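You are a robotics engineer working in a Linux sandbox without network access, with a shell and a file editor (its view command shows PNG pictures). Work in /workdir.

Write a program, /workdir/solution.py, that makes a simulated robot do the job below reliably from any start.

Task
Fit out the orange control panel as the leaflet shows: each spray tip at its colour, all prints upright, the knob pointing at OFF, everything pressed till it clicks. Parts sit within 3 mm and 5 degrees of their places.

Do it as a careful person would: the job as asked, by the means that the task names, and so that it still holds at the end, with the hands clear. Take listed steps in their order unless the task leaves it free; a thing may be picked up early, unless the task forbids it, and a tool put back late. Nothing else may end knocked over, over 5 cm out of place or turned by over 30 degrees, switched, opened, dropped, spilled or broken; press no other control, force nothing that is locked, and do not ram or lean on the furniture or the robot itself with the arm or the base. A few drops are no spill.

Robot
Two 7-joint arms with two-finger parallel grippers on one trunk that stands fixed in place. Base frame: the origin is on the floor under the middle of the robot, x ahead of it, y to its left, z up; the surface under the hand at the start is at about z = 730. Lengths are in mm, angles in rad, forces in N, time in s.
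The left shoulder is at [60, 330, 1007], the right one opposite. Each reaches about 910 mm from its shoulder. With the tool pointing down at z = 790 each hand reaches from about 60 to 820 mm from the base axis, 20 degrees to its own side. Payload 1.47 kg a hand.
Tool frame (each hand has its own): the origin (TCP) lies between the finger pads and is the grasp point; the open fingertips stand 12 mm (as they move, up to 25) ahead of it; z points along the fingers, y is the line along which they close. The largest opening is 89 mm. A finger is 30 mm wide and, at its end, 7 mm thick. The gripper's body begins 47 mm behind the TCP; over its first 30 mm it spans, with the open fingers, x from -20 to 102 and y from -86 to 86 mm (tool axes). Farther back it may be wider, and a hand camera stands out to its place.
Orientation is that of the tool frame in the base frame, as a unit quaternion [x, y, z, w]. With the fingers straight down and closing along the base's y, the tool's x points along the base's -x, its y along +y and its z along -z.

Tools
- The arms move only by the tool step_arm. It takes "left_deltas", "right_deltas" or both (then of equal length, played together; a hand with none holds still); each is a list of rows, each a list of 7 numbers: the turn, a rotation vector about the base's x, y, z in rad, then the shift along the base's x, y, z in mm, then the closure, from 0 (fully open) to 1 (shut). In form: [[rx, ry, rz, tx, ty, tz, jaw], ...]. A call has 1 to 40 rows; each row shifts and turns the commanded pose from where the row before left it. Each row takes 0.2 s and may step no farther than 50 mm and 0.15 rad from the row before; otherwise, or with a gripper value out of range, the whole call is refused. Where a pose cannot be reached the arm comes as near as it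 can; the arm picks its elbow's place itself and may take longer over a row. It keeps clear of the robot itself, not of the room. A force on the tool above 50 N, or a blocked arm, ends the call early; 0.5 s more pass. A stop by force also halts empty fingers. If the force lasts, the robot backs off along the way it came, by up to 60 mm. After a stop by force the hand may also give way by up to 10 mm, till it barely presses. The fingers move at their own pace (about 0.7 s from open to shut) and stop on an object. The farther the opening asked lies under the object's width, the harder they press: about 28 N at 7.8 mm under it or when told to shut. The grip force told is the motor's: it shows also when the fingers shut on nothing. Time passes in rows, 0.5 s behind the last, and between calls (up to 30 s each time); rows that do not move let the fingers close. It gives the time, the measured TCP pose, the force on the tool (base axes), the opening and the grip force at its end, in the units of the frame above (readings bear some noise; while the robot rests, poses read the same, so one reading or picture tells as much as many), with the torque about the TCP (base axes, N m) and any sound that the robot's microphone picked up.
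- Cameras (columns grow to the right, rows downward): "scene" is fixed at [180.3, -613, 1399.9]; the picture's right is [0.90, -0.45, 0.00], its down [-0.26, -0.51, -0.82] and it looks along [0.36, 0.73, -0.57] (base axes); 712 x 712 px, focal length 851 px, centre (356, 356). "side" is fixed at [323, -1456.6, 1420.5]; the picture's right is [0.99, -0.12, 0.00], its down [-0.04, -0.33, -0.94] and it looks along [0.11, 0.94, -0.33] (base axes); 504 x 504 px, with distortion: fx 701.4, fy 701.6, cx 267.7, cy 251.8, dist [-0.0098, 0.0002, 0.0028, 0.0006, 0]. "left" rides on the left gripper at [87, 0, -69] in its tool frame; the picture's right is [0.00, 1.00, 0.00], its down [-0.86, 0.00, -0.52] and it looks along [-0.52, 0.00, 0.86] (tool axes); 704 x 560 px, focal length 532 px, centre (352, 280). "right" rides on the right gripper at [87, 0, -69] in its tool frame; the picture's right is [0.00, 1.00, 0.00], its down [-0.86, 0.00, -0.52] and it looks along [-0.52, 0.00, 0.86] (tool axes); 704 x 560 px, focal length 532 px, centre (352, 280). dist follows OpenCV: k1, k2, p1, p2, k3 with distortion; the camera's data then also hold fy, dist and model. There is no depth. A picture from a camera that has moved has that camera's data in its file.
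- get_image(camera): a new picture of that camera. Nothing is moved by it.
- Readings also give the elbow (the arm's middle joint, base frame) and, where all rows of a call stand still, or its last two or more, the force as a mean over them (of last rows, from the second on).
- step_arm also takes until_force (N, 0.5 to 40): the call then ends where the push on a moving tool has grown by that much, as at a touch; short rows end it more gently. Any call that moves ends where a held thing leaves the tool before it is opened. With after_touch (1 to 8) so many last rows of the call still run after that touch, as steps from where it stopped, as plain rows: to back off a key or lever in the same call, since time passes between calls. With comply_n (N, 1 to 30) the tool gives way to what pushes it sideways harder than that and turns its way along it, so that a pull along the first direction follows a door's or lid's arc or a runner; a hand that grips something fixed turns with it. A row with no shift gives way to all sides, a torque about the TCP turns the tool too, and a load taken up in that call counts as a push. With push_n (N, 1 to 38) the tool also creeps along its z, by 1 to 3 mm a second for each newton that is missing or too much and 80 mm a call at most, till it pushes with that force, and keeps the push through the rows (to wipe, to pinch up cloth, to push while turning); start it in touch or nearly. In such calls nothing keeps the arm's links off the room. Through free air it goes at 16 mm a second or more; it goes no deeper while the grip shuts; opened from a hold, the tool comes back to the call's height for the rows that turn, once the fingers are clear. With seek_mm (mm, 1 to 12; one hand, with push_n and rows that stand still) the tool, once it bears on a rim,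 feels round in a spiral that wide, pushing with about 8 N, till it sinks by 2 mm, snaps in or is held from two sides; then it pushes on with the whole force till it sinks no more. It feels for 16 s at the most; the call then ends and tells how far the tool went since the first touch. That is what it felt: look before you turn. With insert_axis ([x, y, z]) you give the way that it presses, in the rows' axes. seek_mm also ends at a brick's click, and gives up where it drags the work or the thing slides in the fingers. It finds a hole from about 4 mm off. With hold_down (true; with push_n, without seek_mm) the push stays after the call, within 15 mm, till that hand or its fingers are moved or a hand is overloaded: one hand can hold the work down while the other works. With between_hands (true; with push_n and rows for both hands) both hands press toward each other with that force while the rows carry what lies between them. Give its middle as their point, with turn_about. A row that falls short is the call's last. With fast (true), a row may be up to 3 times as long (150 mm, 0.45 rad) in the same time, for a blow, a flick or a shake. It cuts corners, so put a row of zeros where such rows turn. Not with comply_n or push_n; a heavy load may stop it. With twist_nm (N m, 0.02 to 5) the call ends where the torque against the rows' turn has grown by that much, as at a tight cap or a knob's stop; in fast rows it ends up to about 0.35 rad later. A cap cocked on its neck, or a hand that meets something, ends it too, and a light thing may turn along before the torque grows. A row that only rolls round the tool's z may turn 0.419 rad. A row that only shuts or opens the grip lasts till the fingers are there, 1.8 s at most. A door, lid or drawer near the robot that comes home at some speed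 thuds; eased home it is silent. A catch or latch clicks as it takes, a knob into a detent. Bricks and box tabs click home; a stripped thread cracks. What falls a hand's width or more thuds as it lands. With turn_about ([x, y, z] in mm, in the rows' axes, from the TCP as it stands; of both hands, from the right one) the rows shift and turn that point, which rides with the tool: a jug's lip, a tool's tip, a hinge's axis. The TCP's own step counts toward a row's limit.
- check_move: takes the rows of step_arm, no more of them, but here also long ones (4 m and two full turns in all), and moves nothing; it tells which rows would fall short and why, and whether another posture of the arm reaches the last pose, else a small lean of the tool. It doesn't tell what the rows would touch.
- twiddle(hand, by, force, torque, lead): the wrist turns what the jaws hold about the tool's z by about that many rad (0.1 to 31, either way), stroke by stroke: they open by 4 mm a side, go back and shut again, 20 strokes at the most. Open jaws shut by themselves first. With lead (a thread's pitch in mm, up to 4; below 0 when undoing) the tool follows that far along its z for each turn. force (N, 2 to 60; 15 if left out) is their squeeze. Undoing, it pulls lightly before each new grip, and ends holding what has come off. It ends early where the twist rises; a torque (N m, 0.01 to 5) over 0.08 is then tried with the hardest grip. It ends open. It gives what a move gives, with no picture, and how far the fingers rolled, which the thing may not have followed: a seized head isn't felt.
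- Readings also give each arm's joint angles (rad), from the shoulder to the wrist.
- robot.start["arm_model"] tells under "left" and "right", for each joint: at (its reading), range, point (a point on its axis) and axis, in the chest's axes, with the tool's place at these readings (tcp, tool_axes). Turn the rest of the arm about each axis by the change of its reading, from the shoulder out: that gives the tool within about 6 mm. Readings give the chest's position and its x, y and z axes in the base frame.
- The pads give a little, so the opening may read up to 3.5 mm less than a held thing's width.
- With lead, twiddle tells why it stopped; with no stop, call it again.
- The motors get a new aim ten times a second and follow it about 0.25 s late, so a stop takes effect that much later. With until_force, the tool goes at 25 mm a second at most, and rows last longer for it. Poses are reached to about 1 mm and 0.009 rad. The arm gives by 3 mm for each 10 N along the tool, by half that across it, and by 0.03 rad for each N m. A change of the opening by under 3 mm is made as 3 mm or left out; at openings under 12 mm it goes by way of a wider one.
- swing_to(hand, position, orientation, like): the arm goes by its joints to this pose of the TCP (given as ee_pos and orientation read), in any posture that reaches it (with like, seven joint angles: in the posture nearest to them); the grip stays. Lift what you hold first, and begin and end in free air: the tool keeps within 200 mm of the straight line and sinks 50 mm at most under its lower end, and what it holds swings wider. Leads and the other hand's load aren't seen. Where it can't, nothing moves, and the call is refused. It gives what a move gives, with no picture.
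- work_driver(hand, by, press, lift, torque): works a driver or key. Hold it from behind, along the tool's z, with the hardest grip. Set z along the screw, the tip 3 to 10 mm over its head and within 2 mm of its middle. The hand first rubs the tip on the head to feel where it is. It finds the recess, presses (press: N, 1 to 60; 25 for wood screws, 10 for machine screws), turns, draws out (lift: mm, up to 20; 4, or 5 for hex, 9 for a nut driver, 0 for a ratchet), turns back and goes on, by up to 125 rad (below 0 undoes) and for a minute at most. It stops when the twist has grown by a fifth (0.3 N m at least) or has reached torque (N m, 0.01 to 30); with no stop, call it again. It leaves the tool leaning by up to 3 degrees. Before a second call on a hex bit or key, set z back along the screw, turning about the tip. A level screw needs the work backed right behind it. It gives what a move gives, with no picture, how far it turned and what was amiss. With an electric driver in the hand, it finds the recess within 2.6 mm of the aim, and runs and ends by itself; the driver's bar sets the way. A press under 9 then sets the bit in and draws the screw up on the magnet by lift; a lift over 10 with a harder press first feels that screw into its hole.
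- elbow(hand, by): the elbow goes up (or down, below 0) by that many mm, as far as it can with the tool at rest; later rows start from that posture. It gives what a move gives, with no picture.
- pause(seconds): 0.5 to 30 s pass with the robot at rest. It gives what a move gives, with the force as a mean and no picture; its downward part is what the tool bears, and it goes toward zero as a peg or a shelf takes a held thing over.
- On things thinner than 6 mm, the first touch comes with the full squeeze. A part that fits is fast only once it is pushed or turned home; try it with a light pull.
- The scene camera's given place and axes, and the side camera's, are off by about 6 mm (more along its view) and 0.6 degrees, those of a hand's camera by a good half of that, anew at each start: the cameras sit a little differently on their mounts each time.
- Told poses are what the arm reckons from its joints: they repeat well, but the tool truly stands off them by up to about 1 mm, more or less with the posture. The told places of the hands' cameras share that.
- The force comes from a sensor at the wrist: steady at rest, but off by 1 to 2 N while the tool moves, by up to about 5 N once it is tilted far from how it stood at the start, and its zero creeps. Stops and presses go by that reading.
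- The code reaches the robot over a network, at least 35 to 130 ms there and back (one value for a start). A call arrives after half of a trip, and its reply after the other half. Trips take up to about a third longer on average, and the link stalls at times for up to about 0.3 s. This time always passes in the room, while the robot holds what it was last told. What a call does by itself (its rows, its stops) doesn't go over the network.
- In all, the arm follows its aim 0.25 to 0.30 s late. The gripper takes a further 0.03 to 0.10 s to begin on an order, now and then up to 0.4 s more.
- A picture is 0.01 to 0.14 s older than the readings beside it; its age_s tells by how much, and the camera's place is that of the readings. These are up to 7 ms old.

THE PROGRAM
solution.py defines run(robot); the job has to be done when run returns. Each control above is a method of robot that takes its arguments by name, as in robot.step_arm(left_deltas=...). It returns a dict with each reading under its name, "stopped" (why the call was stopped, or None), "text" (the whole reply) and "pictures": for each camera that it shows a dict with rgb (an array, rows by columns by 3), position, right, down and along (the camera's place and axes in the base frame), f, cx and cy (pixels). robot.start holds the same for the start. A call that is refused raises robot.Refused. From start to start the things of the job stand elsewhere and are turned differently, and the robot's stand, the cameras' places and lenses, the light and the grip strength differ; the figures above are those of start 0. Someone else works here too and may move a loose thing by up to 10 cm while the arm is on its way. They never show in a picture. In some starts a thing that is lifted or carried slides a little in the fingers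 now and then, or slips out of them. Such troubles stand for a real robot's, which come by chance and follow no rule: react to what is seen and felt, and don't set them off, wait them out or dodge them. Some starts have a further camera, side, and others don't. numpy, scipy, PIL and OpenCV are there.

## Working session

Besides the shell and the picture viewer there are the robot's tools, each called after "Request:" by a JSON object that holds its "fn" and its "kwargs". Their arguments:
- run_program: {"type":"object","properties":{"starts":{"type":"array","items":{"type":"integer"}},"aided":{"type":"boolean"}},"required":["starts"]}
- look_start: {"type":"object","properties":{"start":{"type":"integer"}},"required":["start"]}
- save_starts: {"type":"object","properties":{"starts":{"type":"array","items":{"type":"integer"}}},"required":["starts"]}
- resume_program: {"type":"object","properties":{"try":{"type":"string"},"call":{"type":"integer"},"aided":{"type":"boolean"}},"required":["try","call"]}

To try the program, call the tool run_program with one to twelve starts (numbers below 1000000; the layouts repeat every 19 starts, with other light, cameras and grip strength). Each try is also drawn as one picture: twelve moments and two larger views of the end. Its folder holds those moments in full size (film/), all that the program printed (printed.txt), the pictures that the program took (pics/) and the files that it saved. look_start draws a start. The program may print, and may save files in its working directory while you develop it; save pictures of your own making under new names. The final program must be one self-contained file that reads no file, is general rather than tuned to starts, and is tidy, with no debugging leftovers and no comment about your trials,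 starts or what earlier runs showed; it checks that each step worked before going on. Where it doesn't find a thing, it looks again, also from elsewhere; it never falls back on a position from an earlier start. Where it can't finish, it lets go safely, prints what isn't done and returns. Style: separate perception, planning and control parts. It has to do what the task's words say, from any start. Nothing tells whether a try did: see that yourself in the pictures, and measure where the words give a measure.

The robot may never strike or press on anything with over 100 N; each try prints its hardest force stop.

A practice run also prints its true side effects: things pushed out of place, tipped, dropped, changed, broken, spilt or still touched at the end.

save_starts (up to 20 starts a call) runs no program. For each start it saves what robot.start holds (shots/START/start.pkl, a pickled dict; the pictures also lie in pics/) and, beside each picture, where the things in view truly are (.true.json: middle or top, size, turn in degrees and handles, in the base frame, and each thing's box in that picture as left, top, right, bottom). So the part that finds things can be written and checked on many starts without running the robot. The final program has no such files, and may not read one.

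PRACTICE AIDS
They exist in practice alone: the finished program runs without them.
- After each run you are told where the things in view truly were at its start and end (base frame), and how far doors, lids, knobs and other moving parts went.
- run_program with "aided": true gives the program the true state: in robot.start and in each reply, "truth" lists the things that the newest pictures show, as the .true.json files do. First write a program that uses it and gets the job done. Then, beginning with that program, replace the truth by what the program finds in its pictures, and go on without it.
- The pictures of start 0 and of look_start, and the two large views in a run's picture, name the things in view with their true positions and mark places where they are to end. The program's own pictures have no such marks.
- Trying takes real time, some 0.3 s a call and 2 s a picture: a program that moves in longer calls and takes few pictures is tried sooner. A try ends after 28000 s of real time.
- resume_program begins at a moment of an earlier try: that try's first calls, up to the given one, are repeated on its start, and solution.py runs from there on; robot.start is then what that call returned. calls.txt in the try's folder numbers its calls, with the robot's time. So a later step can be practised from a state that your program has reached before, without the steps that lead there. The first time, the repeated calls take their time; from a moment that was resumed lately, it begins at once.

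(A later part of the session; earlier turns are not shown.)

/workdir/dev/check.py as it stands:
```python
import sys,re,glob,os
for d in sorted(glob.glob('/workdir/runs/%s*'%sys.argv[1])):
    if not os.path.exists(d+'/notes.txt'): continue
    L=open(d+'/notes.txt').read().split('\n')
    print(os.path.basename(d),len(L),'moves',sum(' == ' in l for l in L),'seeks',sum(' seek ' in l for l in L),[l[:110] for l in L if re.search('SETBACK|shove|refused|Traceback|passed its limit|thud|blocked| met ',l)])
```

Request:
{"fn": "run_program", "kwargs": {"starts": [19,33,34,35,36,37,38,39,40,41,42,43]}}

```text
start 19: the program ran to its end; ended at 1872 s after 1101 calls; force stops 0; side effects: none; picture: runs/029_start19/film.png
truly, at the start (base frame, mm): control panel middle [620.0, 115.0, 753.0], turned -90.0 degrees; grommet middle [398.0, -16.0, 737.0], turned 142.0 degrees; red spray tip middle [629.0, -85.0, 750.0], turned -90.0 degrees; grommet middle [402.0, 286.0, 737.0], turned -139.0 degrees; yellow spray tip middle [430.0, -126.0, 741.0], turned 36.0 degrees; grommet middle [723.0, 89.0, 737.0], turned -174.0 degrees; green spray tip middle [726.0, -155.0, 741.0], turned -180.0 degrees; grommet middle [402.0, 151.0, 737.0], turned 76.0 degrees; white spray tip middle [528.0, -122.0, 741.0], turned -113.0 degrees; grommet middle [329.0, 312.0, 737.0], turned 113.0 degrees; black spray tip middle [567.0, -153.0, 741.0], turned 63.0 degrees; pressure gauge middle [474.0, 122.0, 743.0], turned 89.0 degrees; hour meter middle [472.0, 13.0, 742.0], turned 162.0 degrees; blue indicator middle [538.0, 411.0, 741.0], turned 89.0 degrees; rocker unit middle [493.0, 299.0, 744.0], turned 122.0 degrees; soap knob middle [486.0, 201.0, 739.0], turned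 -45.0 degrees
truly, at the end (base frame, mm): control panel middle [617.0, 119.0, 753.0], turned -92.0 degrees; grommet middle [660.0, 221.0, 765.0], turned 37.0 degrees; red spray tip middle [660.0, 221.0, 772.0], turned 102.0 degrees; grommet middle [657.0, 117.0, 765.0], turned -127.0 degrees; yellow spray tip middle [658.0, 169.0, 772.0], turned -90.0 degrees; grommet middle [653.0, 13.0, 765.0], turned 80.0 degrees; green spray tip middle [657.0, 117.0, 772.0], turned -157.0 degrees; grommet middle [658.0, 169.0, 765.0], turned -161.0 degrees; white spray tip middle [655.0, 65.0, 772.0], turned 146.0 degrees; grommet middle [655.0, 65.0, 765.0], turned -161.0 degrees; black spray tip middle [653.0, 13.0, 772.0], turned 71.0 degrees; pressure gauge middle [586.0, 222.0, 762.0], turned -91.0 degrees; hour meter middle [584.0, 156.0, 761.0], turned -92.0 degrees; blue indicator middle [582.0, 104.0, 766.0], turned 74.0 degrees; rocker unit middle [581.0, 62.0, 764.0], turned -92.0 degrees; soap knob middle [579.0, 10.0, 774.0], turned -92.0 degrees
Setback: the left hand met something on its way down.
The panel is fitted out.

start 33: the program ran to its end; ended at 1798 s after 1041 calls; force stops 1, the hardest at 50 N; side effects: none; picture: runs/029_start33/film.png
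truly, at the start (base frame, mm): control panel middle [628.0, 115.0, 753.0], turned -89.0 degrees; grommet middle [542.0, 341.0, 737.0], turned 3.0 degrees; red spray tip middle [692.0, -122.0, 741.0], turned -31.0 degrees; grommet middle [699.0, 428.0, 737.0], turned -142.0 degrees; yellow spray tip middle [497.0, -85.0, 750.0], turned -90.0 degrees; grommet middle [565.0, 398.0, 737.0], turned -168.0 degrees; green spray tip middle [742.0, -34.0, 741.0], turned 147.0 degrees; grommet middle [425.0, 316.0, 737.0], turned 21.0 degrees; white spray tip middle [466.0, -156.0, 741.0], turned 176.0 degrees; grommet middle [658.0, 319.0, 737.0], turned -180.0 degrees; black spray tip middle [585.0, -85.0, 750.0], turned -90.0 degrees; pressure gauge middle [439.0, 110.0, 743.0], turned -153.0 degrees; hour meter middle [308.0, -17.0, 742.0], turned -122.0 degrees; blue indicator middle [407.0, 229.0, 741.0], turned 90.0 degrees; rocker unit middle [737.0, 133.0, 744.0], turned 119.0 degrees; soap knob middle [488.0, -5.0, 739.0], turned -27.0 degrees
truly, at the end (base frame, mm): control panel middle [636.0, 117.0, 753.0], turned -88.0 degrees; grommet middle [676.0, 118.0, 765.0], turned 52.0 degrees; red spray tip middle [673.0, 222.0, 772.0], turned 176.0 degrees; grommet middle [679.0, 14.0, 765.0], turned 26.0 degrees; yellow spray tip middle [675.0, 170.0, 772.0], turned -88.0 degrees; grommet middle [678.0, 66.0, 765.0], turned -31.0 degrees; green spray tip middle [676.0, 118.0, 772.0], turned -166.0 degrees; grommet middle [675.0, 170.0, 765.0], turned -36.0 degrees; white spray tip middle [678.0, 66.0, 772.0], turned -178.0 degrees; grommet middle [673.0, 222.0, 765.0], turned 109.0 degrees; black spray tip middle [679.0, 14.0, 772.0], turned -132.0 degrees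; pressure gauge middle [599.0, 218.0, 762.0], turned -90.0 degrees; hour meter middle [601.0, 152.0, 761.0], turned -88.0 degrees; blue indicator middle [603.0, 100.0, 766.0], turned -134.0 degrees; rocker unit middle [604.0, 58.0, 763.0], turned -89.0 degrees; soap knob middle [605.0, 6.0, 774.0], turned -88.0 degrees
Setback: the white tip isn't where it was.
The panel is fitted out.

start 34: the program ran to its end; ended at 2270 s after 1245 calls; force stops 1, the hardest at 50 N; side effects: none; picture: runs/029_start34/film.png
truly, at the start (base frame, mm): control panel middle [652.0, 144.0, 753.0], turned -88.0 degrees; grommet middle [458.0, -26.0, 737.0], turned -104.0 degrees; red spray tip middle [654.0, -120.0, 741.0], turned 27.0 degrees; grommet middle [397.0, 398.0, 737.0], turned -7.0 degrees; yellow spray tip middle [497.0, -204.0, 741.0], turned -68.0 degrees; grommet middle [485.0, 258.0, 737.0], turned 98.0 degrees; green spray tip middle [722.0, -39.0, 741.0], turned -120.0 degrees; grommet middle [648.0, 338.0, 737.0], turned -70.0 degrees; white spray tip middle [541.0, -85.0, 750.0], turned -90.0 degrees; grommet middle [407.0, 303.0, 737.0], turned 128.0 degrees; black spray tip middle [593.0, -54.0, 741.0], turned 173.0 degrees; pressure gauge middle [447.0, 123.0, 743.0], turned 166.0 degrees; hour meter middle [408.0, 46.0, 742.0], turned 153.0 degrees; blue indicator middle [586.0, 419.0, 741.0], turned -136.0 degrees; rocker unit middle [519.0, 320.0, 744.0], turned -133.0 degrees; soap knob middle [510.0, 26.0, 739.0], turned -90.0 degrees
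truly, at the end (base frame, mm): control panel middle [649.0, 148.0, 753.0], turned -86.0 degrees; grommet middle [682.0, 255.0, 765.0], turned -112.0 degrees; red spray tip middle [682.0, 255.0, 772.0], turned 165.0 degrees; grommet middle [696.0, 47.0, 765.0], turned -77.0 degrees; yellow spray tip middle [685.0, 203.0, 772.0], turned -173.0 degrees; grommet middle [685.0, 203.0, 765.0], turned -178.0 degrees; green spray tip middle [689.0, 151.0, 772.0], turned -164.0 degrees; grommet middle [692.0, 99.0, 765.0], turned 38.0 degrees; white spray tip middle [692.0, 99.0, 772.0], turned -86.0 degrees; grommet middle [689.0, 151.0, 765.0], turned 132.0 degrees; black spray tip middle [696.0, 47.0, 772.0], turned -85.0 degrees; pressure gauge middle [608.0, 248.0, 762.0], turned -85.0 degrees; hour meter middle [613.0, 182.0, 761.0], turned -86.0 degrees; blue indicator middle [616.0, 130.0, 766.0], turned 70.0 degrees; rocker unit middle [619.0, 88.0, 763.0], turned -86.0 degrees; soap knob middle [622.0, 36.0, 774.0], turned -86.0 degrees
Setback: the fingers missed the red tip.
Setback: the fingers missed the red tip.
The panel is fitted out.

start 35: the program ran to its end; ended at 1357 s after 900 calls; force stops 0; side effects: none; picture: runs/029_start35/film.png
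truly, at the start (base frame, mm): control panel middle [668.0, 108.0, 753.0], turned -82.0 degrees; grommet middle [522.0, 391.0, 737.0], turned 63.0 degrees; red spray tip middle [629.0, -85.0, 750.0], turned -90.0 degrees; grommet middle [490.0, 119.0, 737.0], turned -122.0 degrees; yellow spray tip middle [497.0, -85.0, 750.0], turned -90.0 degrees; grommet middle [654.0, 355.0, 737.0], turned -127.0 degrees; green spray tip middle [673.0, -85.0, 750.0], turned -90.0 degrees; grommet middle [539.0, 311.0, 737.0], turned 142.0 degrees; white spray tip middle [541.0, -85.0, 750.0], turned -90.0 degrees; grommet middle [716.0, 305.0, 737.0], turned 144.0 degrees; black spray tip middle [585.0, -85.0, 750.0], turned -90.0 degrees; pressure gauge middle [410.0, 125.0, 743.0], turned 51.0 degrees; hour meter middle [715.0, -142.0, 742.0], turned 123.0 degrees; blue indicator middle [595.0, 343.0, 741.0], turned 50.0 degrees; rocker unit middle [344.0, 20.0, 744.0], turned -6.0 degrees; soap knob middle [474.0, 332.0, 739.0], turned -137.0 degrees
truly, at the end (base frame, mm): control panel middle [669.0, 112.0, 753.0], turned -82.0 degrees; grommet middle [723.0, 14.0, 765.0], turned -92.0 degrees; red spray tip middle [694.0, 220.0, 772.0], turned 143.0 degrees; grommet middle [694.0, 220.0, 765.0], turned -48.0 degrees; yellow spray tip middle [702.0, 169.0, 772.0], turned -97.0 degrees; grommet middle [716.0, 66.0, 765.0], turned 17.0 degrees; green spray tip middle [709.0, 117.0, 772.0], turned 6.0 degrees; grommet middle [702.0, 169.0, 765.0], turned 78.0 degrees; white spray tip middle [716.0, 66.0, 772.0], turned -130.0 degrees; grommet middle [709.0, 117.0, 765.0], turned 46.0 degrees; black spray tip middle [723.0, 14.0, 772.0], turned -173.0 degrees; pressure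 gauge middle [621.0, 208.0, 762.0], turned -82.0 degrees; hour meter middle [630.0, 142.0, 761.0], turned -82.0 degrees; blue indicator middle [638.0, 91.0, 766.0], turned -96.0 degrees; rocker unit middle [643.0, 49.0, 763.0], turned -82.0 degrees; soap knob middle [651.0, -2.0, 774.0], turned -82.0 degrees
The panel is fitted out.

start 36: the program ran to its end; ended at 1881 s after 1094 calls; force stops 1, the hardest at 50 N; side effects: none; picture: runs/029_start36/film.png
truly, at the start (base frame, mm): control panel middle [624.0, 155.0, 753.0], turned -91.0 degrees; grommet middle [672.0, 478.0, 737.0], turned -24.0 degrees; red spray tip middle [630.0, -77.0, 741.0], turned -97.0 degrees; grommet middle [294.0, 309.0, 737.0], turned -94.0 degrees; yellow spray tip middle [351.0, 14.0, 741.0], turned 96.0 degrees; grommet middle [612.0, 376.0, 737.0], turned -30.0 degrees; green spray tip middle [691.0, -99.0, 741.0], turned -51.0 degrees; grommet middle [676.0, 423.0, 737.0], turned -137.0 degrees; white spray tip middle [541.0, -35.0, 750.0], turned -90.0 degrees; grommet middle [711.0, 368.0, 737.0], turned -120.0 degrees; black spray tip middle [585.0, -35.0, 750.0], turned -90.0 degrees; pressure gauge middle [418.0, 73.0, 743.0], turned 35.0 degrees; hour meter middle [369.0, 206.0, 742.0], turned -62.0 degrees; blue indicator middle [494.0, 359.0, 741.0], turned -169.0 degrees; rocker unit middle [418.0, 284.0, 744.0], turned 148.0 degrees; soap knob middle [496.0, 75.0, 739.0], turned 25.0 degrees
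truly, at the end (base frame, mm): control panel middle [631.0, 157.0, 753.0], turned -92.0 degrees; grommet middle [669.0, 103.0, 765.0], turned 128.0 degrees; red spray tip middle [674.0, 259.0, 772.0], turned -144.0 degrees; grommet middle [668.0, 51.0, 765.0], turned -66.0 degrees; yellow spray tip middle [672.0, 207.0, 772.0], turned -167.0 degrees; grommet middle [672.0, 207.0, 765.0], turned -42.0 degrees; green spray tip middle [671.0, 155.0, 772.0], turned 178.0 degrees; grommet middle [671.0, 155.0, 765.0], turned -20.0 degrees; white spray tip middle [669.0, 103.0, 772.0], turned 179.0 degrees; grommet middle [674.0, 259.0, 765.0], turned 93.0 degrees; black spray tip middle [668.0, 51.0, 772.0], turned -48.0 degrees; pressure gauge middle [600.0, 259.0, 762.0], turned -92.0 degrees; hour meter middle [598.0, 194.0, 761.0], turned -92.0 degrees; blue indicator middle [596.0, 142.0, 766.0], turned -43.0 degrees; rocker unit middle [595.0, 100.0, 763.0], turned -91.0 degrees; soap knob middle [593.0, 48.0, 774.0], turned -92.0 degrees
Setback: the indicator slipped out of the fingers.
Setback: the red tip slipped out of the fingers.
The panel is fitted out.

start 37: the program ran to its end; ended at 1924 s after 1131 calls; force stops 0; side effects: none; picture: runs/029_start37/film.png
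truly, at the start (base frame, mm): control panel middle [649.0, 122.0, 753.0], turned -75.0 degrees; grommet middle [442.0, 78.0, 737.0], turned 166.0 degrees; red spray tip middle [646.0, -126.0, 741.0], turned -111.0 degrees; grommet middle [618.0, 381.0, 737.0], turned -48.0 degrees; yellow spray tip middle [323.0, -106.0, 741.0], turned -29.0 degrees; grommet middle [411.0, 168.0, 737.0], turned 35.0 degrees; green spray tip middle [750.0, -131.0, 741.0], turned 163.0 degrees; grommet middle [522.0, 327.0, 737.0], turned 96.0 degrees; white spray tip middle [541.0, -85.0, 750.0], turned -90.0 degrees; grommet middle [408.0, 283.0, 737.0], turned -71.0 degrees; black spray tip middle [591.0, -117.0, 741.0], turned 173.0 degrees; pressure gauge middle [283.0, 211.0, 743.0], turned -102.0 degrees; hour meter middle [522.0, -141.0, 742.0], turned 118.0 degrees; blue indicator middle [370.0, 105.0, 741.0], turned -111.0 degrees; rocker unit middle [426.0, -23.0, 744.0], turned 34.0 degrees; soap knob middle [490.0, 131.0, 739.0], turned -114.0 degrees
truly, at the end (base frame, mm): control panel middle [650.0, 125.0, 753.0], turned -77.0 degrees; grommet middle [665.0, 236.0, 765.0], turned 93.0 degrees; red spray tip middle [665.0, 236.0, 772.0], turned -156.0 degrees; grommet middle [713.0, 33.0, 765.0], turned 115.0 degrees; yellow spray tip middle [677.0, 185.0, 772.0], turned -167.0 degrees; grommet middle [677.0, 185.0, 765.0], turned 34.0 degrees; green spray tip middle [689.0, 134.0, 772.0], turned -156.0 degrees; grommet middle [689.0, 134.0, 765.0], turned 142.0 degrees; white spray tip middle [701.0, 84.0, 772.0], turned 116.0 degrees; grommet middle [701.0, 84.0, 765.0], turned 78.0 degrees; black spray tip middle [713.0, 33.0, 772.0], turned -124.0 degrees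; pressure gauge middle [593.0, 216.0, 762.0], turned -76.0 degrees; hour meter middle [608.0, 152.0, 761.0], turned -77.0 degrees; blue indicator middle [620.0, 102.0, 766.0], turned -92.0 degrees; rocker unit middle [630.0, 61.0, 763.0], turned -77.0 degrees; soap knob middle [642.0, 10.0, 774.0], turned -76.0 degrees
Setback: the right hand met something on its way down.
The panel is fitted out.

start 38: the program ran to its end; ended at 1562 s after 925 calls; force stops 0; side effects: none; picture: runs/029_start38/film.png
truly, at the start (base frame, mm): control panel middle [620.0, 115.0, 753.0], turned -90.0 degrees; grommet middle [398.0, -16.0, 737.0], turned 142.0 degrees; red spray tip middle [629.0, -85.0, 750.0], turned -90.0 degrees; grommet middle [402.0, 286.0, 737.0], turned -139.0 degrees; yellow spray tip middle [430.0, -126.0, 741.0], turned 36.0 degrees; grommet middle [723.0, 89.0, 737.0], turned -174.0 degrees; green spray tip middle [726.0, -155.0, 741.0], turned -180.0 degrees; grommet middle [402.0, 151.0, 737.0], turned 76.0 degrees; white spray tip middle [528.0, -122.0, 741.0], turned -113.0 degrees; grommet middle [329.0, 312.0, 737.0], turned 113.0 degrees; black spray tip middle [567.0, -153.0, 741.0], turned 63.0 degrees; pressure gauge middle [474.0, 122.0, 743.0], turned 89.0 degrees; hour meter middle [472.0, 13.0, 742.0], turned 162.0 degrees; blue indicator middle [538.0, 411.0, 741.0], turned 89.0 degrees; rocker unit middle [493.0, 299.0, 744.0], turned 122.0 degrees; soap knob middle [486.0, 201.0, 739.0], turned -45.0 degrees
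truly, at the end (base frame, mm): control panel middle [620.0, 115.0, 753.0], turned -91.0 degrees; grommet middle [663.0, 218.0, 765.0], turned 125.0 degrees; red spray tip middle [663.0, 218.0, 772.0], turned -139.0 degrees; grommet middle [660.0, 114.0, 765.0], turned 114.0 degrees; yellow spray tip middle [662.0, 166.0, 772.0], turned -106.0 degrees; grommet middle [658.0, 10.0, 765.0], turned 81.0 degrees; green spray tip middle [660.0, 114.0, 772.0], turned -172.0 degrees; grommet middle [662.0, 166.0, 765.0], turned 19.0 degrees; white spray tip middle [659.0, 62.0, 772.0], turned 171.0 degrees; grommet middle [659.0, 62.0, 765.0], turned -157.0 degrees; black spray tip middle [658.0, 10.0, 772.0], turned 70.0 degrees; pressure gauge middle [589.0, 218.0, 762.0], turned -93.0 degrees; hour meter middle [587.0, 152.0, 761.0], turned -91.0 degrees; blue indicator middle [586.0, 100.0, 766.0], turned 75.0 degrees; rocker unit middle [585.0, 58.0, 763.0], turned -92.0 degrees; soap knob middle [584.0, 6.0, 774.0], turned -91.0 degrees
The panel is fitted out.

start 39: the program ran to its end; ended at 1955 s after 1158 calls; force stops 1, the hardest at 50 N; side effects: none; picture: runs/029_start39/film.png
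truly, at the start (base frame, mm): control panel middle [601.0, 176.0, 753.0], turned -97.0 degrees; grommet middle [631.0, 401.0, 737.0], turned -16.0 degrees; red spray tip middle [629.0, -35.0, 750.0], turned -90.0 degrees; grommet middle [802.0, 393.0, 737.0], turned 55.0 degrees; yellow spray tip middle [315.0, 46.0, 741.0], turned -83.0 degrees; grommet middle [457.0, 457.0, 737.0], turned -33.0 degrees; green spray tip middle [673.0, -35.0, 750.0], turned -90.0 degrees; grommet middle [422.0, 402.0, 737.0], turned -82.0 degrees; white spray tip middle [408.0, -35.0, 741.0], turned -135.0 degrees; grommet middle [694.0, 443.0, 737.0], turned -144.0 degrees; black spray tip middle [521.0, 1.0, 741.0], turned 173.0 degrees; pressure gauge middle [450.0, 151.0, 743.0], turned 135.0 degrees; hour meter middle [443.0, 320.0, 742.0], turned 140.0 degrees; blue indicator middle [627.0, 447.0, 741.0], turned 179.0 degrees; rocker unit middle [577.0, 408.0, 744.0], turned -52.0 degrees; soap knob middle [405.0, 241.0, 739.0], turned -117.0 degrees
truly, at the end (base frame, mm): control panel middle [605.0, 179.0, 753.0], turned -98.0 degrees; grommet middle [651.0, 225.0, 765.0], turned -172.0 degrees; red spray tip middle [658.0, 276.0, 772.0], turned -22.0 degrees; grommet middle [631.0, 70.0, 765.0], turned -45.0 degrees; yellow spray tip middle [651.0, 225.0, 772.0], turned 173.0 degrees; grommet middle [637.0, 122.0, 765.0], turned -147.0 degrees; green spray tip middle [644.0, 173.0, 772.0], turned 111.0 degrees; grommet middle [658.0, 276.0, 765.0], turned -164.0 degrees; white spray tip middle [637.0, 122.0, 772.0], turned -112.0 degrees; grommet middle [644.0, 173.0, 765.0], turned -120.0 degrees; black spray tip middle [631.0, 70.0, 772.0], turned 171.0 degrees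; pressure gauge middle [585.0, 284.0, 762.0], turned -97.0 degrees; hour meter middle [576.0, 219.0, 761.0], turned -98.0 degrees; blue indicator middle [569.0, 167.0, 766.0], turned -18.0 degrees; rocker unit middle [563.0, 126.0, 763.0], turned -98.0 degrees; soap knob middle [556.0, 74.0, 774.0], turned -98.0 degrees
Setback: the grommet slipped out of the fingers.
Setback: the black tip slipped out of the fingers.
The panel is fitted out.

start 40: the program ran to its end; ended at 1794 s after 1058 calls; force stops 1, the hardest at 50 N; side effects: none; picture: runs/029_start40/film.png
truly, at the start (base frame, mm): control panel middle [682.0, 100.0, 753.0], turned 84.0 degrees; grommet middle [704.0, 376.0, 737.0], turned -121.0 degrees; red spray tip middle [741.0, -131.0, 741.0], turned -146.0 degrees; grommet middle [328.0, 234.0, 737.0], turned 133.0 degrees; yellow spray tip middle [486.0, -27.0, 741.0], turned -179.0 degrees; grommet middle [792.0, 430.0, 737.0], turned 32.0 degrees; green spray tip middle [814.0, -125.0, 741.0], turned 29.0 degrees; grommet middle [523.0, 367.0, 737.0], turned 118.0 degrees; white spray tip middle [591.0, -85.0, 750.0], turned -90.0 degrees; grommet middle [588.0, 312.0, 737.0], turned 14.0 degrees; black spray tip middle [635.0, -85.0, 750.0], turned -90.0 degrees; pressure gauge middle [540.0, 118.0, 743.0], turned -103.0 degrees; hour meter middle [423.0, -47.0, 742.0], turned 8.0 degrees; blue indicator middle [547.0, 218.0, 741.0], turned 170.0 degrees; rocker unit middle [449.0, 165.0, 744.0], turned -64.0 degrees; soap knob middle [487.0, 36.0, 739.0], turned 18.0 degrees
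truly, at the end (base frame, mm): control panel middle [683.0, 93.0, 753.0], turned 85.0 degrees; grommet middle [647.0, 149.0, 765.0], turned -40.0 degrees; red spray tip middle [634.0, -7.0, 772.0], turned -57.0 degrees; grommet middle [643.0, 97.0, 765.0], turned -8.0 degrees; yellow spray tip middle [638.0, 45.0, 772.0], turned -80.0 degrees; grommet middle [652.0, 201.0, 765.0], turned 58.0 degrees; green spray tip middle [643.0, 97.0, 772.0], turned 175.0 degrees; grommet middle [638.0, 45.0, 765.0], turned -53.0 degrees; white spray tip middle [647.0, 149.0, 772.0], turned -66.0 degrees; grommet middle [634.0, -7.0, 765.0], turned -176.0 degrees; black spray tip middle [652.0, 201.0, 772.0], turned -154.0 degrees; pressure gauge middle [707.0, -11.0, 762.0], turned 85.0 degrees; hour meter middle [713.0, 55.0, 761.0], turned 85.0 degrees; blue indicator middle [718.0, 106.0, 766.0], turned 22.0 degrees; rocker unit middle [722.0, 148.0, 763.0], turned 85.0 degrees; soap knob middle [726.0, 200.0, 774.0], turned 85.0 degrees
Setback: the grommet isn't where it was.
The panel is fitted out.

start 41: the program ran to its end; ended at 2028 s after 1231 calls; force stops 2, the hardest at 50 N; side effects: none; picture: runs/029_start41/film.png
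truly, at the start (base frame, mm): control panel middle [615.0, 102.0, 753.0], turned -88.0 degrees; grommet middle [727.0, 199.0, 737.0], turned 136.0 degrees; red spray tip middle [629.0, -85.0, 750.0], turned -90.0 degrees; grommet middle [384.0, -23.0, 737.0], turned 97.0 degrees; yellow spray tip middle [324.0, 59.0, 741.0], turned -132.0 degrees; grommet middle [729.0, 21.0, 737.0], turned -124.0 degrees; green spray tip middle [750.0, -119.0, 741.0], turned 69.0 degrees; grommet middle [533.0, 409.0, 737.0], turned 50.0 degrees; white spray tip middle [541.0, -85.0, 750.0], turned -90.0 degrees; grommet middle [495.0, 80.0, 737.0], turned -60.0 degrees; black spray tip middle [487.0, -124.0, 741.0], turned 111.0 degrees; pressure gauge middle [469.0, 17.0, 743.0], turned 7.0 degrees; hour meter middle [483.0, 249.0, 742.0], turned -27.0 degrees; blue indicator middle [384.0, 316.0, 741.0], turned -136.0 degrees; rocker unit middle [595.0, 305.0, 744.0], turned -87.0 degrees; soap knob middle [480.0, 183.0, 739.0], turned 97.0 degrees
truly, at the end (base frame, mm): control panel middle [625.0, 88.0, 753.0], turned -90.0 degrees; grommet middle [665.0, 88.0, 765.0], turned -43.0 degrees; red spray tip middle [664.0, 192.0, 772.0], turned -149.0 degrees; grommet middle [664.0, 192.0, 765.0], turned -22.0 degrees; yellow spray tip middle [664.0, 140.0, 772.0], turned -164.0 degrees; grommet middle [665.0, 36.0, 765.0], turned 90.0 degrees; green spray tip middle [665.0, 88.0, 772.0], turned 34.0 degrees; grommet middle [665.0, -16.0, 765.0], turned -158.0 degrees; white spray tip middle [665.0, 36.0, 772.0], turned 107.0 degrees; grommet middle [664.0, 140.0, 765.0], turned -150.0 degrees; black spray tip middle [665.0, -16.0, 772.0], turned -168.0 degrees; pressure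 gauge middle [590.0, 190.0, 762.0], turned -89.0 degrees; hour meter middle [590.0, 124.0, 761.0], turned -90.0 degrees; blue indicator middle [591.0, 72.0, 766.0], turned 110.0 degrees; rocker unit middle [591.0, 30.0, 763.0], turned -89.0 degrees; soap knob middle [591.0, -22.0, 774.0], turned -89.0 degrees
Setback: the green tip slipped out of the fingers.
Setback: the black tip doesn't sit in its seat.
The panel is fitted out.

start 42: the program ran to its end; ended at 1750 s after 1050 calls; force stops 1, the hardest at 50 N; side effects: none; picture: runs/029_start42/film.png
truly, at the start (base frame, mm): control panel middle [670.0, 165.0, 753.0], turned -90.0 degrees; grommet middle [363.0, 358.0, 737.0], turned 42.0 degrees; red spray tip middle [679.0, -35.0, 750.0], turned -90.0 degrees; grommet middle [469.0, 127.0, 737.0], turned 46.0 degrees; yellow spray tip middle [547.0, 28.0, 741.0], turned 90.0 degrees; grommet middle [695.0, 394.0, 737.0], turned 38.0 degrees; green spray tip middle [771.0, 122.0, 741.0], turned 165.0 degrees; grommet middle [779.0, 289.0, 737.0], turned -113.0 degrees; white spray tip middle [491.0, -117.0, 741.0], turned 171.0 degrees; grommet middle [605.0, 442.0, 737.0], turned 129.0 degrees; black spray tip middle [635.0, -35.0, 750.0], turned -90.0 degrees; pressure gauge middle [446.0, 278.0, 743.0], turned -86.0 degrees; hour meter middle [535.0, 114.0, 742.0], turned -46.0 degrees; blue indicator middle [518.0, 304.0, 741.0], turned 113.0 degrees; rocker unit middle [781.0, 229.0, 744.0], turned 143.0 degrees; soap knob middle [437.0, 54.0, 739.0], turned 46.0 degrees
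truly, at the end (base frame, mm): control panel middle [675.0, 165.0, 753.0], turned -91.0 degrees; grommet middle [715.0, 165.0, 765.0], turned 46.0 degrees; red spray tip middle [716.0, 269.0, 772.0], turned -1.0 degrees; grommet middle [716.0, 269.0, 765.0], turned -45.0 degrees; yellow spray tip middle [715.0, 217.0, 772.0], turned -164.0 degrees; grommet middle [715.0, 217.0, 765.0], turned 127.0 degrees; green spray tip middle [715.0, 165.0, 772.0], turned 101.0 degrees; grommet middle [714.0, 113.0, 765.0], turned -53.0 degrees; white spray tip middle [714.0, 113.0, 772.0], turned -179.0 degrees; grommet middle [714.0, 61.0, 765.0], turned -82.0 degrees; black spray tip middle [714.0, 61.0, 772.0], turned -61.0 degrees; pressure gauge middle [642.0, 267.0, 762.0], turned -90.0 degrees; hour meter middle [641.0, 201.0, 761.0], turned -91.0 degrees; blue indicator middle [641.0, 149.0, 766.0], turned -168.0 degrees; rocker unit middle [640.0, 107.0, 763.0], turned -91.0 degrees; soap knob middle [640.0, 55.0, 774.0], turned -91.0 degrees
Setback: the meter slipped out of the fingers.
The panel is fitted out.

start 43: the program ran to its end; ended at 1467 s after 925 calls; force stops 3, the hardest at 50 N; side effects: none; picture: runs/029_start43/film.png
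truly, at the start (base frame, mm): control panel middle [728.0, 112.0, 753.0], turned -87.0 degrees; grommet middle [747.0, 336.0, 737.0], turned 72.0 degrees; red spray tip middle [679.0, -85.0, 750.0], turned -90.0 degrees; grommet middle [486.0, 374.0, 737.0], turned -165.0 degrees; yellow spray tip middle [379.0, -83.0, 741.0], turned 167.0 degrees; grommet middle [782.0, 384.0, 737.0], turned 178.0 degrees; green spray tip middle [772.0, -110.0, 741.0], turned 113.0 degrees; grommet middle [644.0, 392.0, 737.0], turned 25.0 degrees; white spray tip middle [588.0, -49.0, 741.0], turned -81.0 degrees; grommet middle [477.0, 130.0, 737.0], turned 72.0 degrees; black spray tip middle [635.0, -85.0, 750.0], turned -90.0 degrees; pressure gauge middle [595.0, 302.0, 743.0], turned 116.0 degrees; hour meter middle [578.0, 30.0, 742.0], turned 36.0 degrees; blue indicator middle [434.0, 329.0, 741.0], turned 77.0 degrees; rocker unit middle [471.0, -29.0, 744.0], turned 14.0 degrees; soap knob middle [588.0, 218.0, 739.0], turned 146.0 degrees
truly, at the end (base frame, mm): control panel middle [722.0, 123.0, 753.0], turned -88.0 degrees; grommet middle [760.0, 176.0, 765.0], turned -49.0 degrees; red spray tip middle [758.0, 228.0, 772.0], turned -103.0 degrees; grommet middle [761.0, 124.0, 765.0], turned 94.0 degrees; yellow spray tip middle [760.0, 176.0, 772.0], turned -164.0 degrees; grommet middle [765.0, 20.0, 765.0], turned 74.0 degrees; green spray tip middle [761.0, 124.0, 772.0], turned 160.0 degrees; grommet middle [763.0, 72.0, 765.0], turned 176.0 degrees; white spray tip middle [763.0, 72.0, 772.0], turned -177.0 degrees; grommet middle [758.0, 228.0, 765.0], turned -4.0 degrees; black spray tip middle [765.0, 20.0, 772.0], turned -76.0 degrees; pressure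 gauge middle [684.0, 223.0, 762.0], turned -88.0 degrees; hour meter middle [686.0, 157.0, 761.0], turned -88.0 degrees; blue indicator middle [688.0, 105.0, 766.0], turned 78.0 degrees; rocker unit middle [690.0, 63.0, 763.0], turned -89.0 degrees; soap knob middle [691.0, 12.0, 774.0], turned -87.0 degrees
The panel is fitted out.
```

```bash
cd /workdir; python3 dev/check.py 029 | cut -c1-420; ls runs/029_start19 | grep -v "state\|clutter"; for s in 19 37 41; do echo == $s; grep -B7 -A1 "SETBACK" runs/029_start$s/notes.txt | cut -c1-170; done
```

```text
029_start19 333 moves 21 seeks 3 ['828 met [-0.5 -1.0 0.4|-0.3 0.0 -0.3] [0.3 -0.9 1.0]', "828 SETBACK Setback('the left hand met something on its way down') ", '1101 PEAK 375044 332.20']
029_start33 324 moves 20 seeks 4 ['728 STOPPED stopped in row 3 (right hand): the force on the tool passed its limit at 50 N (the readings are fr', '737 SETBACK Setback("the white tip isn\'t where it was") ', '1041 PEAK 367204 293.20']
029_start34 349 moves 24 seeks 2 ['969 STOPPED stopped in row 3 (right hand): the force on the tool passed its limit at 50 N (the readings are fr', "987 SETBACK Setback('the fingers missed the red tip') ", "1084 SETBACK Setback('the fingers missed the red tip') ", '1245 PEAK 372932 522.41']
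029_start35 310 moves 17 seeks 2 ['900 PEAK 316012 143.03']
029_start36 339 moves 20 seeks 4 ['121 STOPPED stopped in row 1 (left hand): the force on the tool passed its limit at 50 N (the readings are fro', '524 HEARD thud', "524 SETBACK Setback('the indicator slipped out of the fingers') ", '953 HEARD thud', "953 SETBACK Setback('the red tip slipped out of the fingers') ", '1094 PEAK 552624 304.00']
029_start37 341 moves 23 seeks 4 ['959 met [-1.1 -0.1 0.4|0.2 0.3 0.0] [2.7 -0.1 0.5]', "959 SETBACK Setback('the right hand met something on its way down') ", '1131 PEAK 357508 370.92']
029_start38 312 moves 19 seeks 2 ['925 PEAK 341760 250.17']
029_start39 339 moves 20 seeks 3 ["288 SETBACK Setback('the grommet slipped out of the fingers') ", '1003 STOPPED stopped in row 2 (left hand): the force on the tool passed its limit at 50 N (the readings are fr', '1022 HEARD thud', "1022 SETBACK Setback('the black tip slipped out of the fingers') ", '1158 PEAK 421604 291.50']
029_start40 337 moves 24 seeks 1 ['85 SETBACK Setback("the grommet isn\'t where it was") ', '246 STOPPED stopped in row 3 (left hand): the force on the tool passed its limit at 50 N (the readings are fro', '1058 PEAK 618380 315.81']
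029_start41 364 moves 23 seeks 2 ['115 STOPPED stopped in row 2 (left hand): the force on the tool passed its limit at 50 N (the readings are fro', '832 HEARD thud', "832 SETBACK Setback('the green tip slipped out of the fingers') ", '962 SETBACK Setback("the black tip doesn\'t sit in its seat") ', '1228 STOPPED stopped in row 3 (left hand): the force on the tool passed its limit at 50 N (the readings are fr', '1231 
029_start42 320 moves 21 seeks 0 ['223 STOPPED stopped in row 3 (left hand): the force on the tool passed its limit at 50 N (the readings are fro', "342 SETBACK Setback('the meter slipped out of the fingers') ", '1050 PEAK 342924 303.15']
029_start43 324 moves 20 seeks 1 ['175 STOPPED stopped in row 2 (left hand): the force on the tool passed its limit at 50 N (the readings are fro', '638 STOPPED stopped in row 3 (left hand): the force on the tool passed its limit at 50 N (the readings are fro', '740 STOPPED stopped in row 3 (left hand): the force on the tool passed its limit at 50 N (the readings are fro', '925 PEAK 337564 182.90']
calls.txt
film
film.png
notes.txt
pics
printed.txt
solution.py
views.pkl
== 19
812    7 [-0.4 1.3 5.3|-0.0 -0.1 -0.1] [-1.8 -0.6 4.7]
813 HEARD snap
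813    17 [-0.4 0.9 -0.1|0.2 -0.4 -0.1] [-2.0 -0.4 9.8]
814 == white tip [526.4 -120.1 741.7] up90 [('left', 'E0_33', (1.8)), ('right', -35, (2.2))]
819 seen 0.51 [0.5 -2.1 0.1|0.0 0.0 -0.0]
822 seen 0.56 [-0.4 0.3 0.1|0.0 0.1 0.1]
828 met [-0.5 -1.0 0.4|-0.3 0.0 -0.3] [0.3 -0.9 1.0]
828 SETBACK Setback('the left hand met something on its way down') 
878 slab 0.60 [619.8 119.6 763.3] -91.07
== 37
942    7 [1.7 -0.6 6.0|-0.3 -0.3 -0.1] [-1.0 0.7 5.3]
943 HEARD snap
943    17 [0.3 -0.0 -0.3|-0.2 -0.4 -0.0] [-2.2 1.0 11.8]
944 == black tip [590.4 -117.9 741.0] up90 [('right', 'E0_33', (2.0)), ('right', -35, (2.2))]
949 seen 0.52 [1.0 0.3 0.0|-0.0 -0.2 0.1]
952 seen 0.60 [-0.6 0.1 0.1|-0.0 -0.2 -0.2]
959 met [-1.1 -0.1 0.4|0.2 0.3 0.0] [2.7 -0.1 0.5]
959 SETBACK Setback('the right hand met something on its way down') 
1009 slab 0.63 [650.8 126.5 763.6] -76.12
== 41
814    17 [0.4 0.5 0.2|-0.3 -0.2 -0.1] [-2.0 2.4 9.9]
815 == green tip [750.3 -120.3 741.2] up90 [('right', 55, (2.6))]
820 seen 0.61 [-0.1 -0.1 -0.2|-0.6 0.2 0.4]
823 seen 0.70 [-0.2 -0.0 0.4|0.0 -0.0 0.1]
830 grip 22.10 21.90 24.60 [0.3 0.4 -0.6] [-0.3 -0.1 0.2|0.3 0.0 0.1]
832 HEARD thud
832 STOPPED stopped in row 4 (right hand): the held thing left the tool; the commanded pose is now the measured one
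832 SETBACK Setback('the green tip slipped out of the fingers') 
881 slab 0.68 [622.3 97.4 763.7] -88.80
--
947 seek [-1.1 1.9 9.6|0.8 0.0 -0.5] [0.2 0.4 6.5]
948 push [-0.2 2.1 9.4|1.1 -0.1 -0.5] [-2.1 -1.3 5.6]
955 panel 0.69 [3.4 -5.1 0.3|0.1 -0.0 -0.7]
959 top [0.7 0.5 12.6|0.0 0.0 0.0] [-0.1 0.1 -0.4]
960    7 [1.5 1.2 12.5|0.2 -0.3 0.0] [-0.6 -0.1 4.7]
961    7 [1.3 1.6 12.4|0.4 -0.2 0.1] [-0.7 -0.0 7.2]
962    7 [1.5 1.8 12.4|0.4 -0.3 0.1] [-0.7 0.0 6.7]
962 SETBACK Setback("the black tip doesn't sit in its seat") 
1010 slab 0.68 [626.0 88.2 764.0] -89.54
```

```bash
cd /workdir && for s in 33 36 39 40 41 42 43 34; do grep -B2 -A1 "passed its limit" runs/029_start$s/notes.txt | grep -v HEARD | sed 's/STOPPED.*/STOP50/' | cut -c1-80 | tr '\n' ';'; echo; done; echo; grep -B5 -A6 "SETBACK" runs/029_start34/notes.txt | cut -c1-150;  grep -B2 -A4 "SETBACK" runs/029_start33/notes.txt | cut -c1-150; awk '$1>=935' runs/029_start41/notes.txt | grep -v "in hand\| panel " | head -40 | cut -c1-150
```

```text
727    17 [0.2 1.7 5.1|0.4 -1.1 0.0] [-1.8 1.0 11.8];728 STOP50;728    21 [-1.0 -0.1 -0.3|0.3 -0.9 0.1] [-1.8 1.0 17.4];
120    21 [1.1 -0.3 0.8|-0.2 -0.6 -0.0] [-6.2 0.9 21.1];121 STOP50;121    25 [1.5 -0.3 0.0|-0.1 -0.3 -0.0] [-0.4 0.4 0.2];
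1002    17 [1.4 -1.8 3.6|-0.3 -0.6 0.2] [-0.9 -1.1 12.1];1003 STOP50;1003    21 [-0.1 -1.1 -0.5|-0.3 -0.5 0.2] [-0.9 -1.0 15.4];
244 hover [0.8 -0.5 9.0|0.1 -0.1 -0.2];245 touch [0.3 -0.2 4.6|0.1 -0.1 -0.2] [-0.2 0.5 0.2] True;246 STOP50;246 push [-0.2 -0.1 1.3|-0.0 -0.1 -0.2] [-1.4 1.1 5.1];
114    21 [1.0 -0.4 2.1|0.1 -0.5 0.0] [-6.2 1.3 21.4];115 STOP50;115    25 [1.7 -0.3 1.2|0.1 -0.4 0.0] [-7.2 1.4 25.2];--;1227    7 [0.8 -1.2 5.9|-0.0 -0.2 0.0] [-2.0 1.9 5.4];1228 STOP50;1228    17 [-0.6 -0.1 0.6|-0.0 -0.2 0.1] [-3.5 2.6 13.1];
222    17 [1.1 -0.4 1.4|-0.1 -0.7 -0.2] [-3.7 1.3 13.8];223 STOP50;223    21 [1.1 -0.2 0.5|-0.0 -0.6 -0.2] [-5.4 1.9 20.1];
174    21 [0.4 -0.3 1.4|-0.0 -0.9 0.4] [-2.5 0.3 19.0];175 STOP50;175    25 [0.6 -0.0 0.8|-0.1 -0.7 0.4] [-3.3 0.3 22.6];--;637    17 [0.9 -1.3 0.3|-0.2 -0.6 0.1] [-2.1 1.3 12.6];638 STOP50;638    21 [0.1 -0.7 -0.5|-0.1 -0.4 0.1] [-3.0 1.8 17.7];--;739    17 [0.2 0.1 3.4|-0.3 -0.9 -0.1] [0.2 1.1 10.7];740 STOP50;740    21 [-0.6 0.2 -0.5|-0.2 -0.6 -0.0] [-0.8 1.5 14.2];
968    21 [1.9 -0.9 4.5|0.3 -1.2 0.0] [-0.9 -2.9 18.5];969 STOP50;969    25 [-1.0 -0.4 -0.6|0.2 -1.1 0.0] [-0.9 -2.9 23.2];

969    25 [-1.0 -0.4 -0.6|0.2 -1.1 0.0] [-0.9 -2.9 23.2]
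970 == red tip [653.6 -121.1 741.8] up90 [('right', 'E0_16', (2.2)), ('left', -35, (2.3))]
974 seen 0.67 [1.0 0.5 -0.0|-0.0 0.1 -0.4]
977 seen 0.73 [-0.3 -0.1 -0.0|-0.0 0.1 0.0]
987 grip 5.60 16.00 0.90 [0.8 0.6 2.5] [1.4 0.4 2.6|-0.0 -0.3 0.3]
987 SETBACK Setback('the fingers missed the red tip') 
1037 slab 0.62 [650.7 146.8 763.5] -85.55
1037 rack 0.54 [581.6 -85.7 745.3] -179.73
1067 inspect red tip 0.59 [657.0 -117.2 741.0] 4 0.56 [656.7 -117.1 741.2] up90
1067 stock [('red tip', 0.56, [657.0, -117.0, 741.0])] []
1067 == red tip [656.2 -117.3 741.2] up90 [('right', 'E0_16', (2.2)), ('left', -35, (2.3))]
1071 seen 0.65 [-0.7 -0.1 0.0|-0.1 0.1 -2.3]
1074 seen 0.59 [0.4 -0.4 0.2|-0.1 0.1 -0.4]
1083 STOPPED stopped in row 2 (right hand): the held thing left the tool; the commanded pose is now the measured one
1084 grip 4.40 16.00 0.40 [0.9 0.8 1.3] [1.1 1.0 2.4|0.2 -0.1 0.0]
1084 SETBACK Setback('the fingers missed the red tip') 
1134 slab 0.64 [651.2 149.3 762.7] -85.59
1134 rack 0.53 [581.5 -85.5 745.4] 0.15
1164 inspect red tip 0.58 [654.8 -118.1 741.1] 4 0.58 [654.5 -117.9 741.2] up90
1164 stock [('red tip', 0.58, [654.0, -118.0, 741.0])] []
1164 == red tip [654.0 -118.2 741.2] up90 [('right', 'E30_37', (2.4)), ('left', -35, (2.3))]
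1168 seen 0.67 [0.6 0.1 -0.0|-0.1 0.1 -0.6]
734 seen 0.42 [-0.3 0.2 -0.1|-0.0 -0.3 -0.0]
737 seen 0.29 [-0.2 0.0 -0.0|-0.0 -0.5 -0.1]
737 SETBACK Setback("the white tip isn't where it was") 
787 slab 0.66 [638.5 117.4 764.1] -88.20
787 rack 0.48 [585.9 -83.5 745.0] 0.15
827 inspect white tip 0.47 [467.0 -154.9 741.1] 5 0.45 [467.0 -155.5 741.6] up90
827 stock [('green tip', 0.52, [743.0, -34.0, 741.0]), ('red tip', 0.48, [693.0, -121.0, 742.0]), ('white tip', 0.45, [467.0, -156.0, 742.0])] []
945 hover [0.3 -0.8 19.2|-0.3 -0.0 0.1]
946 touch [0.4 -0.9 17.1|-0.3 -0.0 0.1] [0.5 0.5 -0.3] True
947 STOPPED stopped in row 3 (right hand): it sank and bears again, or is held from two sides; the commanded pose is now the measured one
947 seek [-1.1 1.9 9.6|0.8 0.0 -0.5] [0.2 0.4 6.5]
948 push [-0.2 2.1 9.4|1.1 -0.1 -0.5] [-2.1 -1.3 5.6]
959 top [0.7 0.5 12.6|0.0 0.0 0.0] [-0.1 0.1 -0.4]
960    7 [1.5 1.2 12.5|0.2 -0.3 0.0] [-0.6 -0.1 4.7]
961    7 [1.3 1.6 12.4|0.4 -0.2 0.1] [-0.7 -0.0 7.2]
962    7 [1.5 1.8 12.4|0.4 -0.3 0.1] [-0.7 0.0 6.7]
962 SETBACK Setback("the black tip doesn't sit in its seat") 
1010 slab 0.68 [626.0 88.2 764.0] -89.54
1010 rack 0.58 [586.7 -84.9 745.1] 179.99
1036 inspect black tip 0.34 [664.8 1.2 775.1] 3 0.34 [663.5 0.2 777.3] up98
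1053 inspect black tip 0.20 [553.3 -265.9 741.0] 5 0.21 [547.3 -266.6 746.5] up180
1066 inspect black tip 0.17 [709.4 -188.5 740.9] 4 0.16 [711.1 -188.8 740.9] up90
1066 stock [('green tip', 0.59, [741.0, -248.0, 746.0]), ('black tip', 0.34, [664.0, 0.0, 777.0])] []
1066 == black tip [663.4 0.7 777.3] up98 [('left', -90, (1.4)), ('right', -35, (2.2))]
1071 seen 0.39 [0.3 0.7 -0.0|0.1 -0.1 -0.6]
1074 seen 0.37 [0.2 0.0 0.0|0.1 0.0 0.1]
1084 grip 21.60 21.90 26.00 [-0.1 1.5 1.7] [0.3 0.1 1.9|-0.2 -0.5 0.1]
1091 down [0.9 -0.5 -0.3|-0.3 -0.1 -0.2] True
1093 == black tip [335.9 54.5 741.0] up90 [('right', -35, (2.2))]
1099 seen 0.58 [-0.1 -1.2 -0.0|0.1 0.1 -0.8]
1102 seen 0.65 [0.1 0.1 -0.0|-0.1 -0.1 0.1]
1112 grip 21.60 21.90 25.30 [0.1 0.4 -0.9] [-0.4 0.3 -0.1|-0.0 -0.1 -0.3]
1131 hover [0.1 0.1 18.8|-0.2 -0.0 -0.1]
1132 touch [0.6 0.2 14.9|-0.0 -0.4 0.1] [0.6 0.4 -0.3] True
1133 push [0.1 -0.1 10.9|-0.1 -0.5 -0.1] [0.9 0.2 2.6]
1134 push [0.4 -0.0 6.0|-0.1 -0.4 -0.0] [0.7 -0.2 2.6]
1144 top [0.6 -0.1 6.1|0.1 0.3 0.0] [0.2 -0.4 0.0]
1145    7 [1.5 0.0 5.6|0.2 -0.0 0.0] [-0.8 -1.6 4.7]
1146 HEARD snap
1146    17 [-0.2 -0.1 -0.5|0.2 -0.2 0.0] [-1.7 -1.5 10.1]
1147 == green tip [740.8 -247.9 745.4] up179 [('right', 145, (2.9)), ('right', -35, (2.2))]
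1151 seen 0.62 [-0.4 -0.5 -0.1|0.5 0.3 0.0]
1154 seen 0.58 [0.3 1.2 -0.0|0.5 -0.1 0.0]
1162 grip 21.60 21.90 26.20 [0.5 0.3 -0.9] [-0.6 0.2 -0.1|-0.3 -0.2 -0.1]
1170 down [0.4 -0.5 1.0|-0.1 0.1 0.3] True
1172 == green tip [335.4 54.5 741.0] up90 [('right', -35, (2.2))]
1177 seen 0.64 [-0.4 0.3 -0.0|0.2 0.2 0.2]
```

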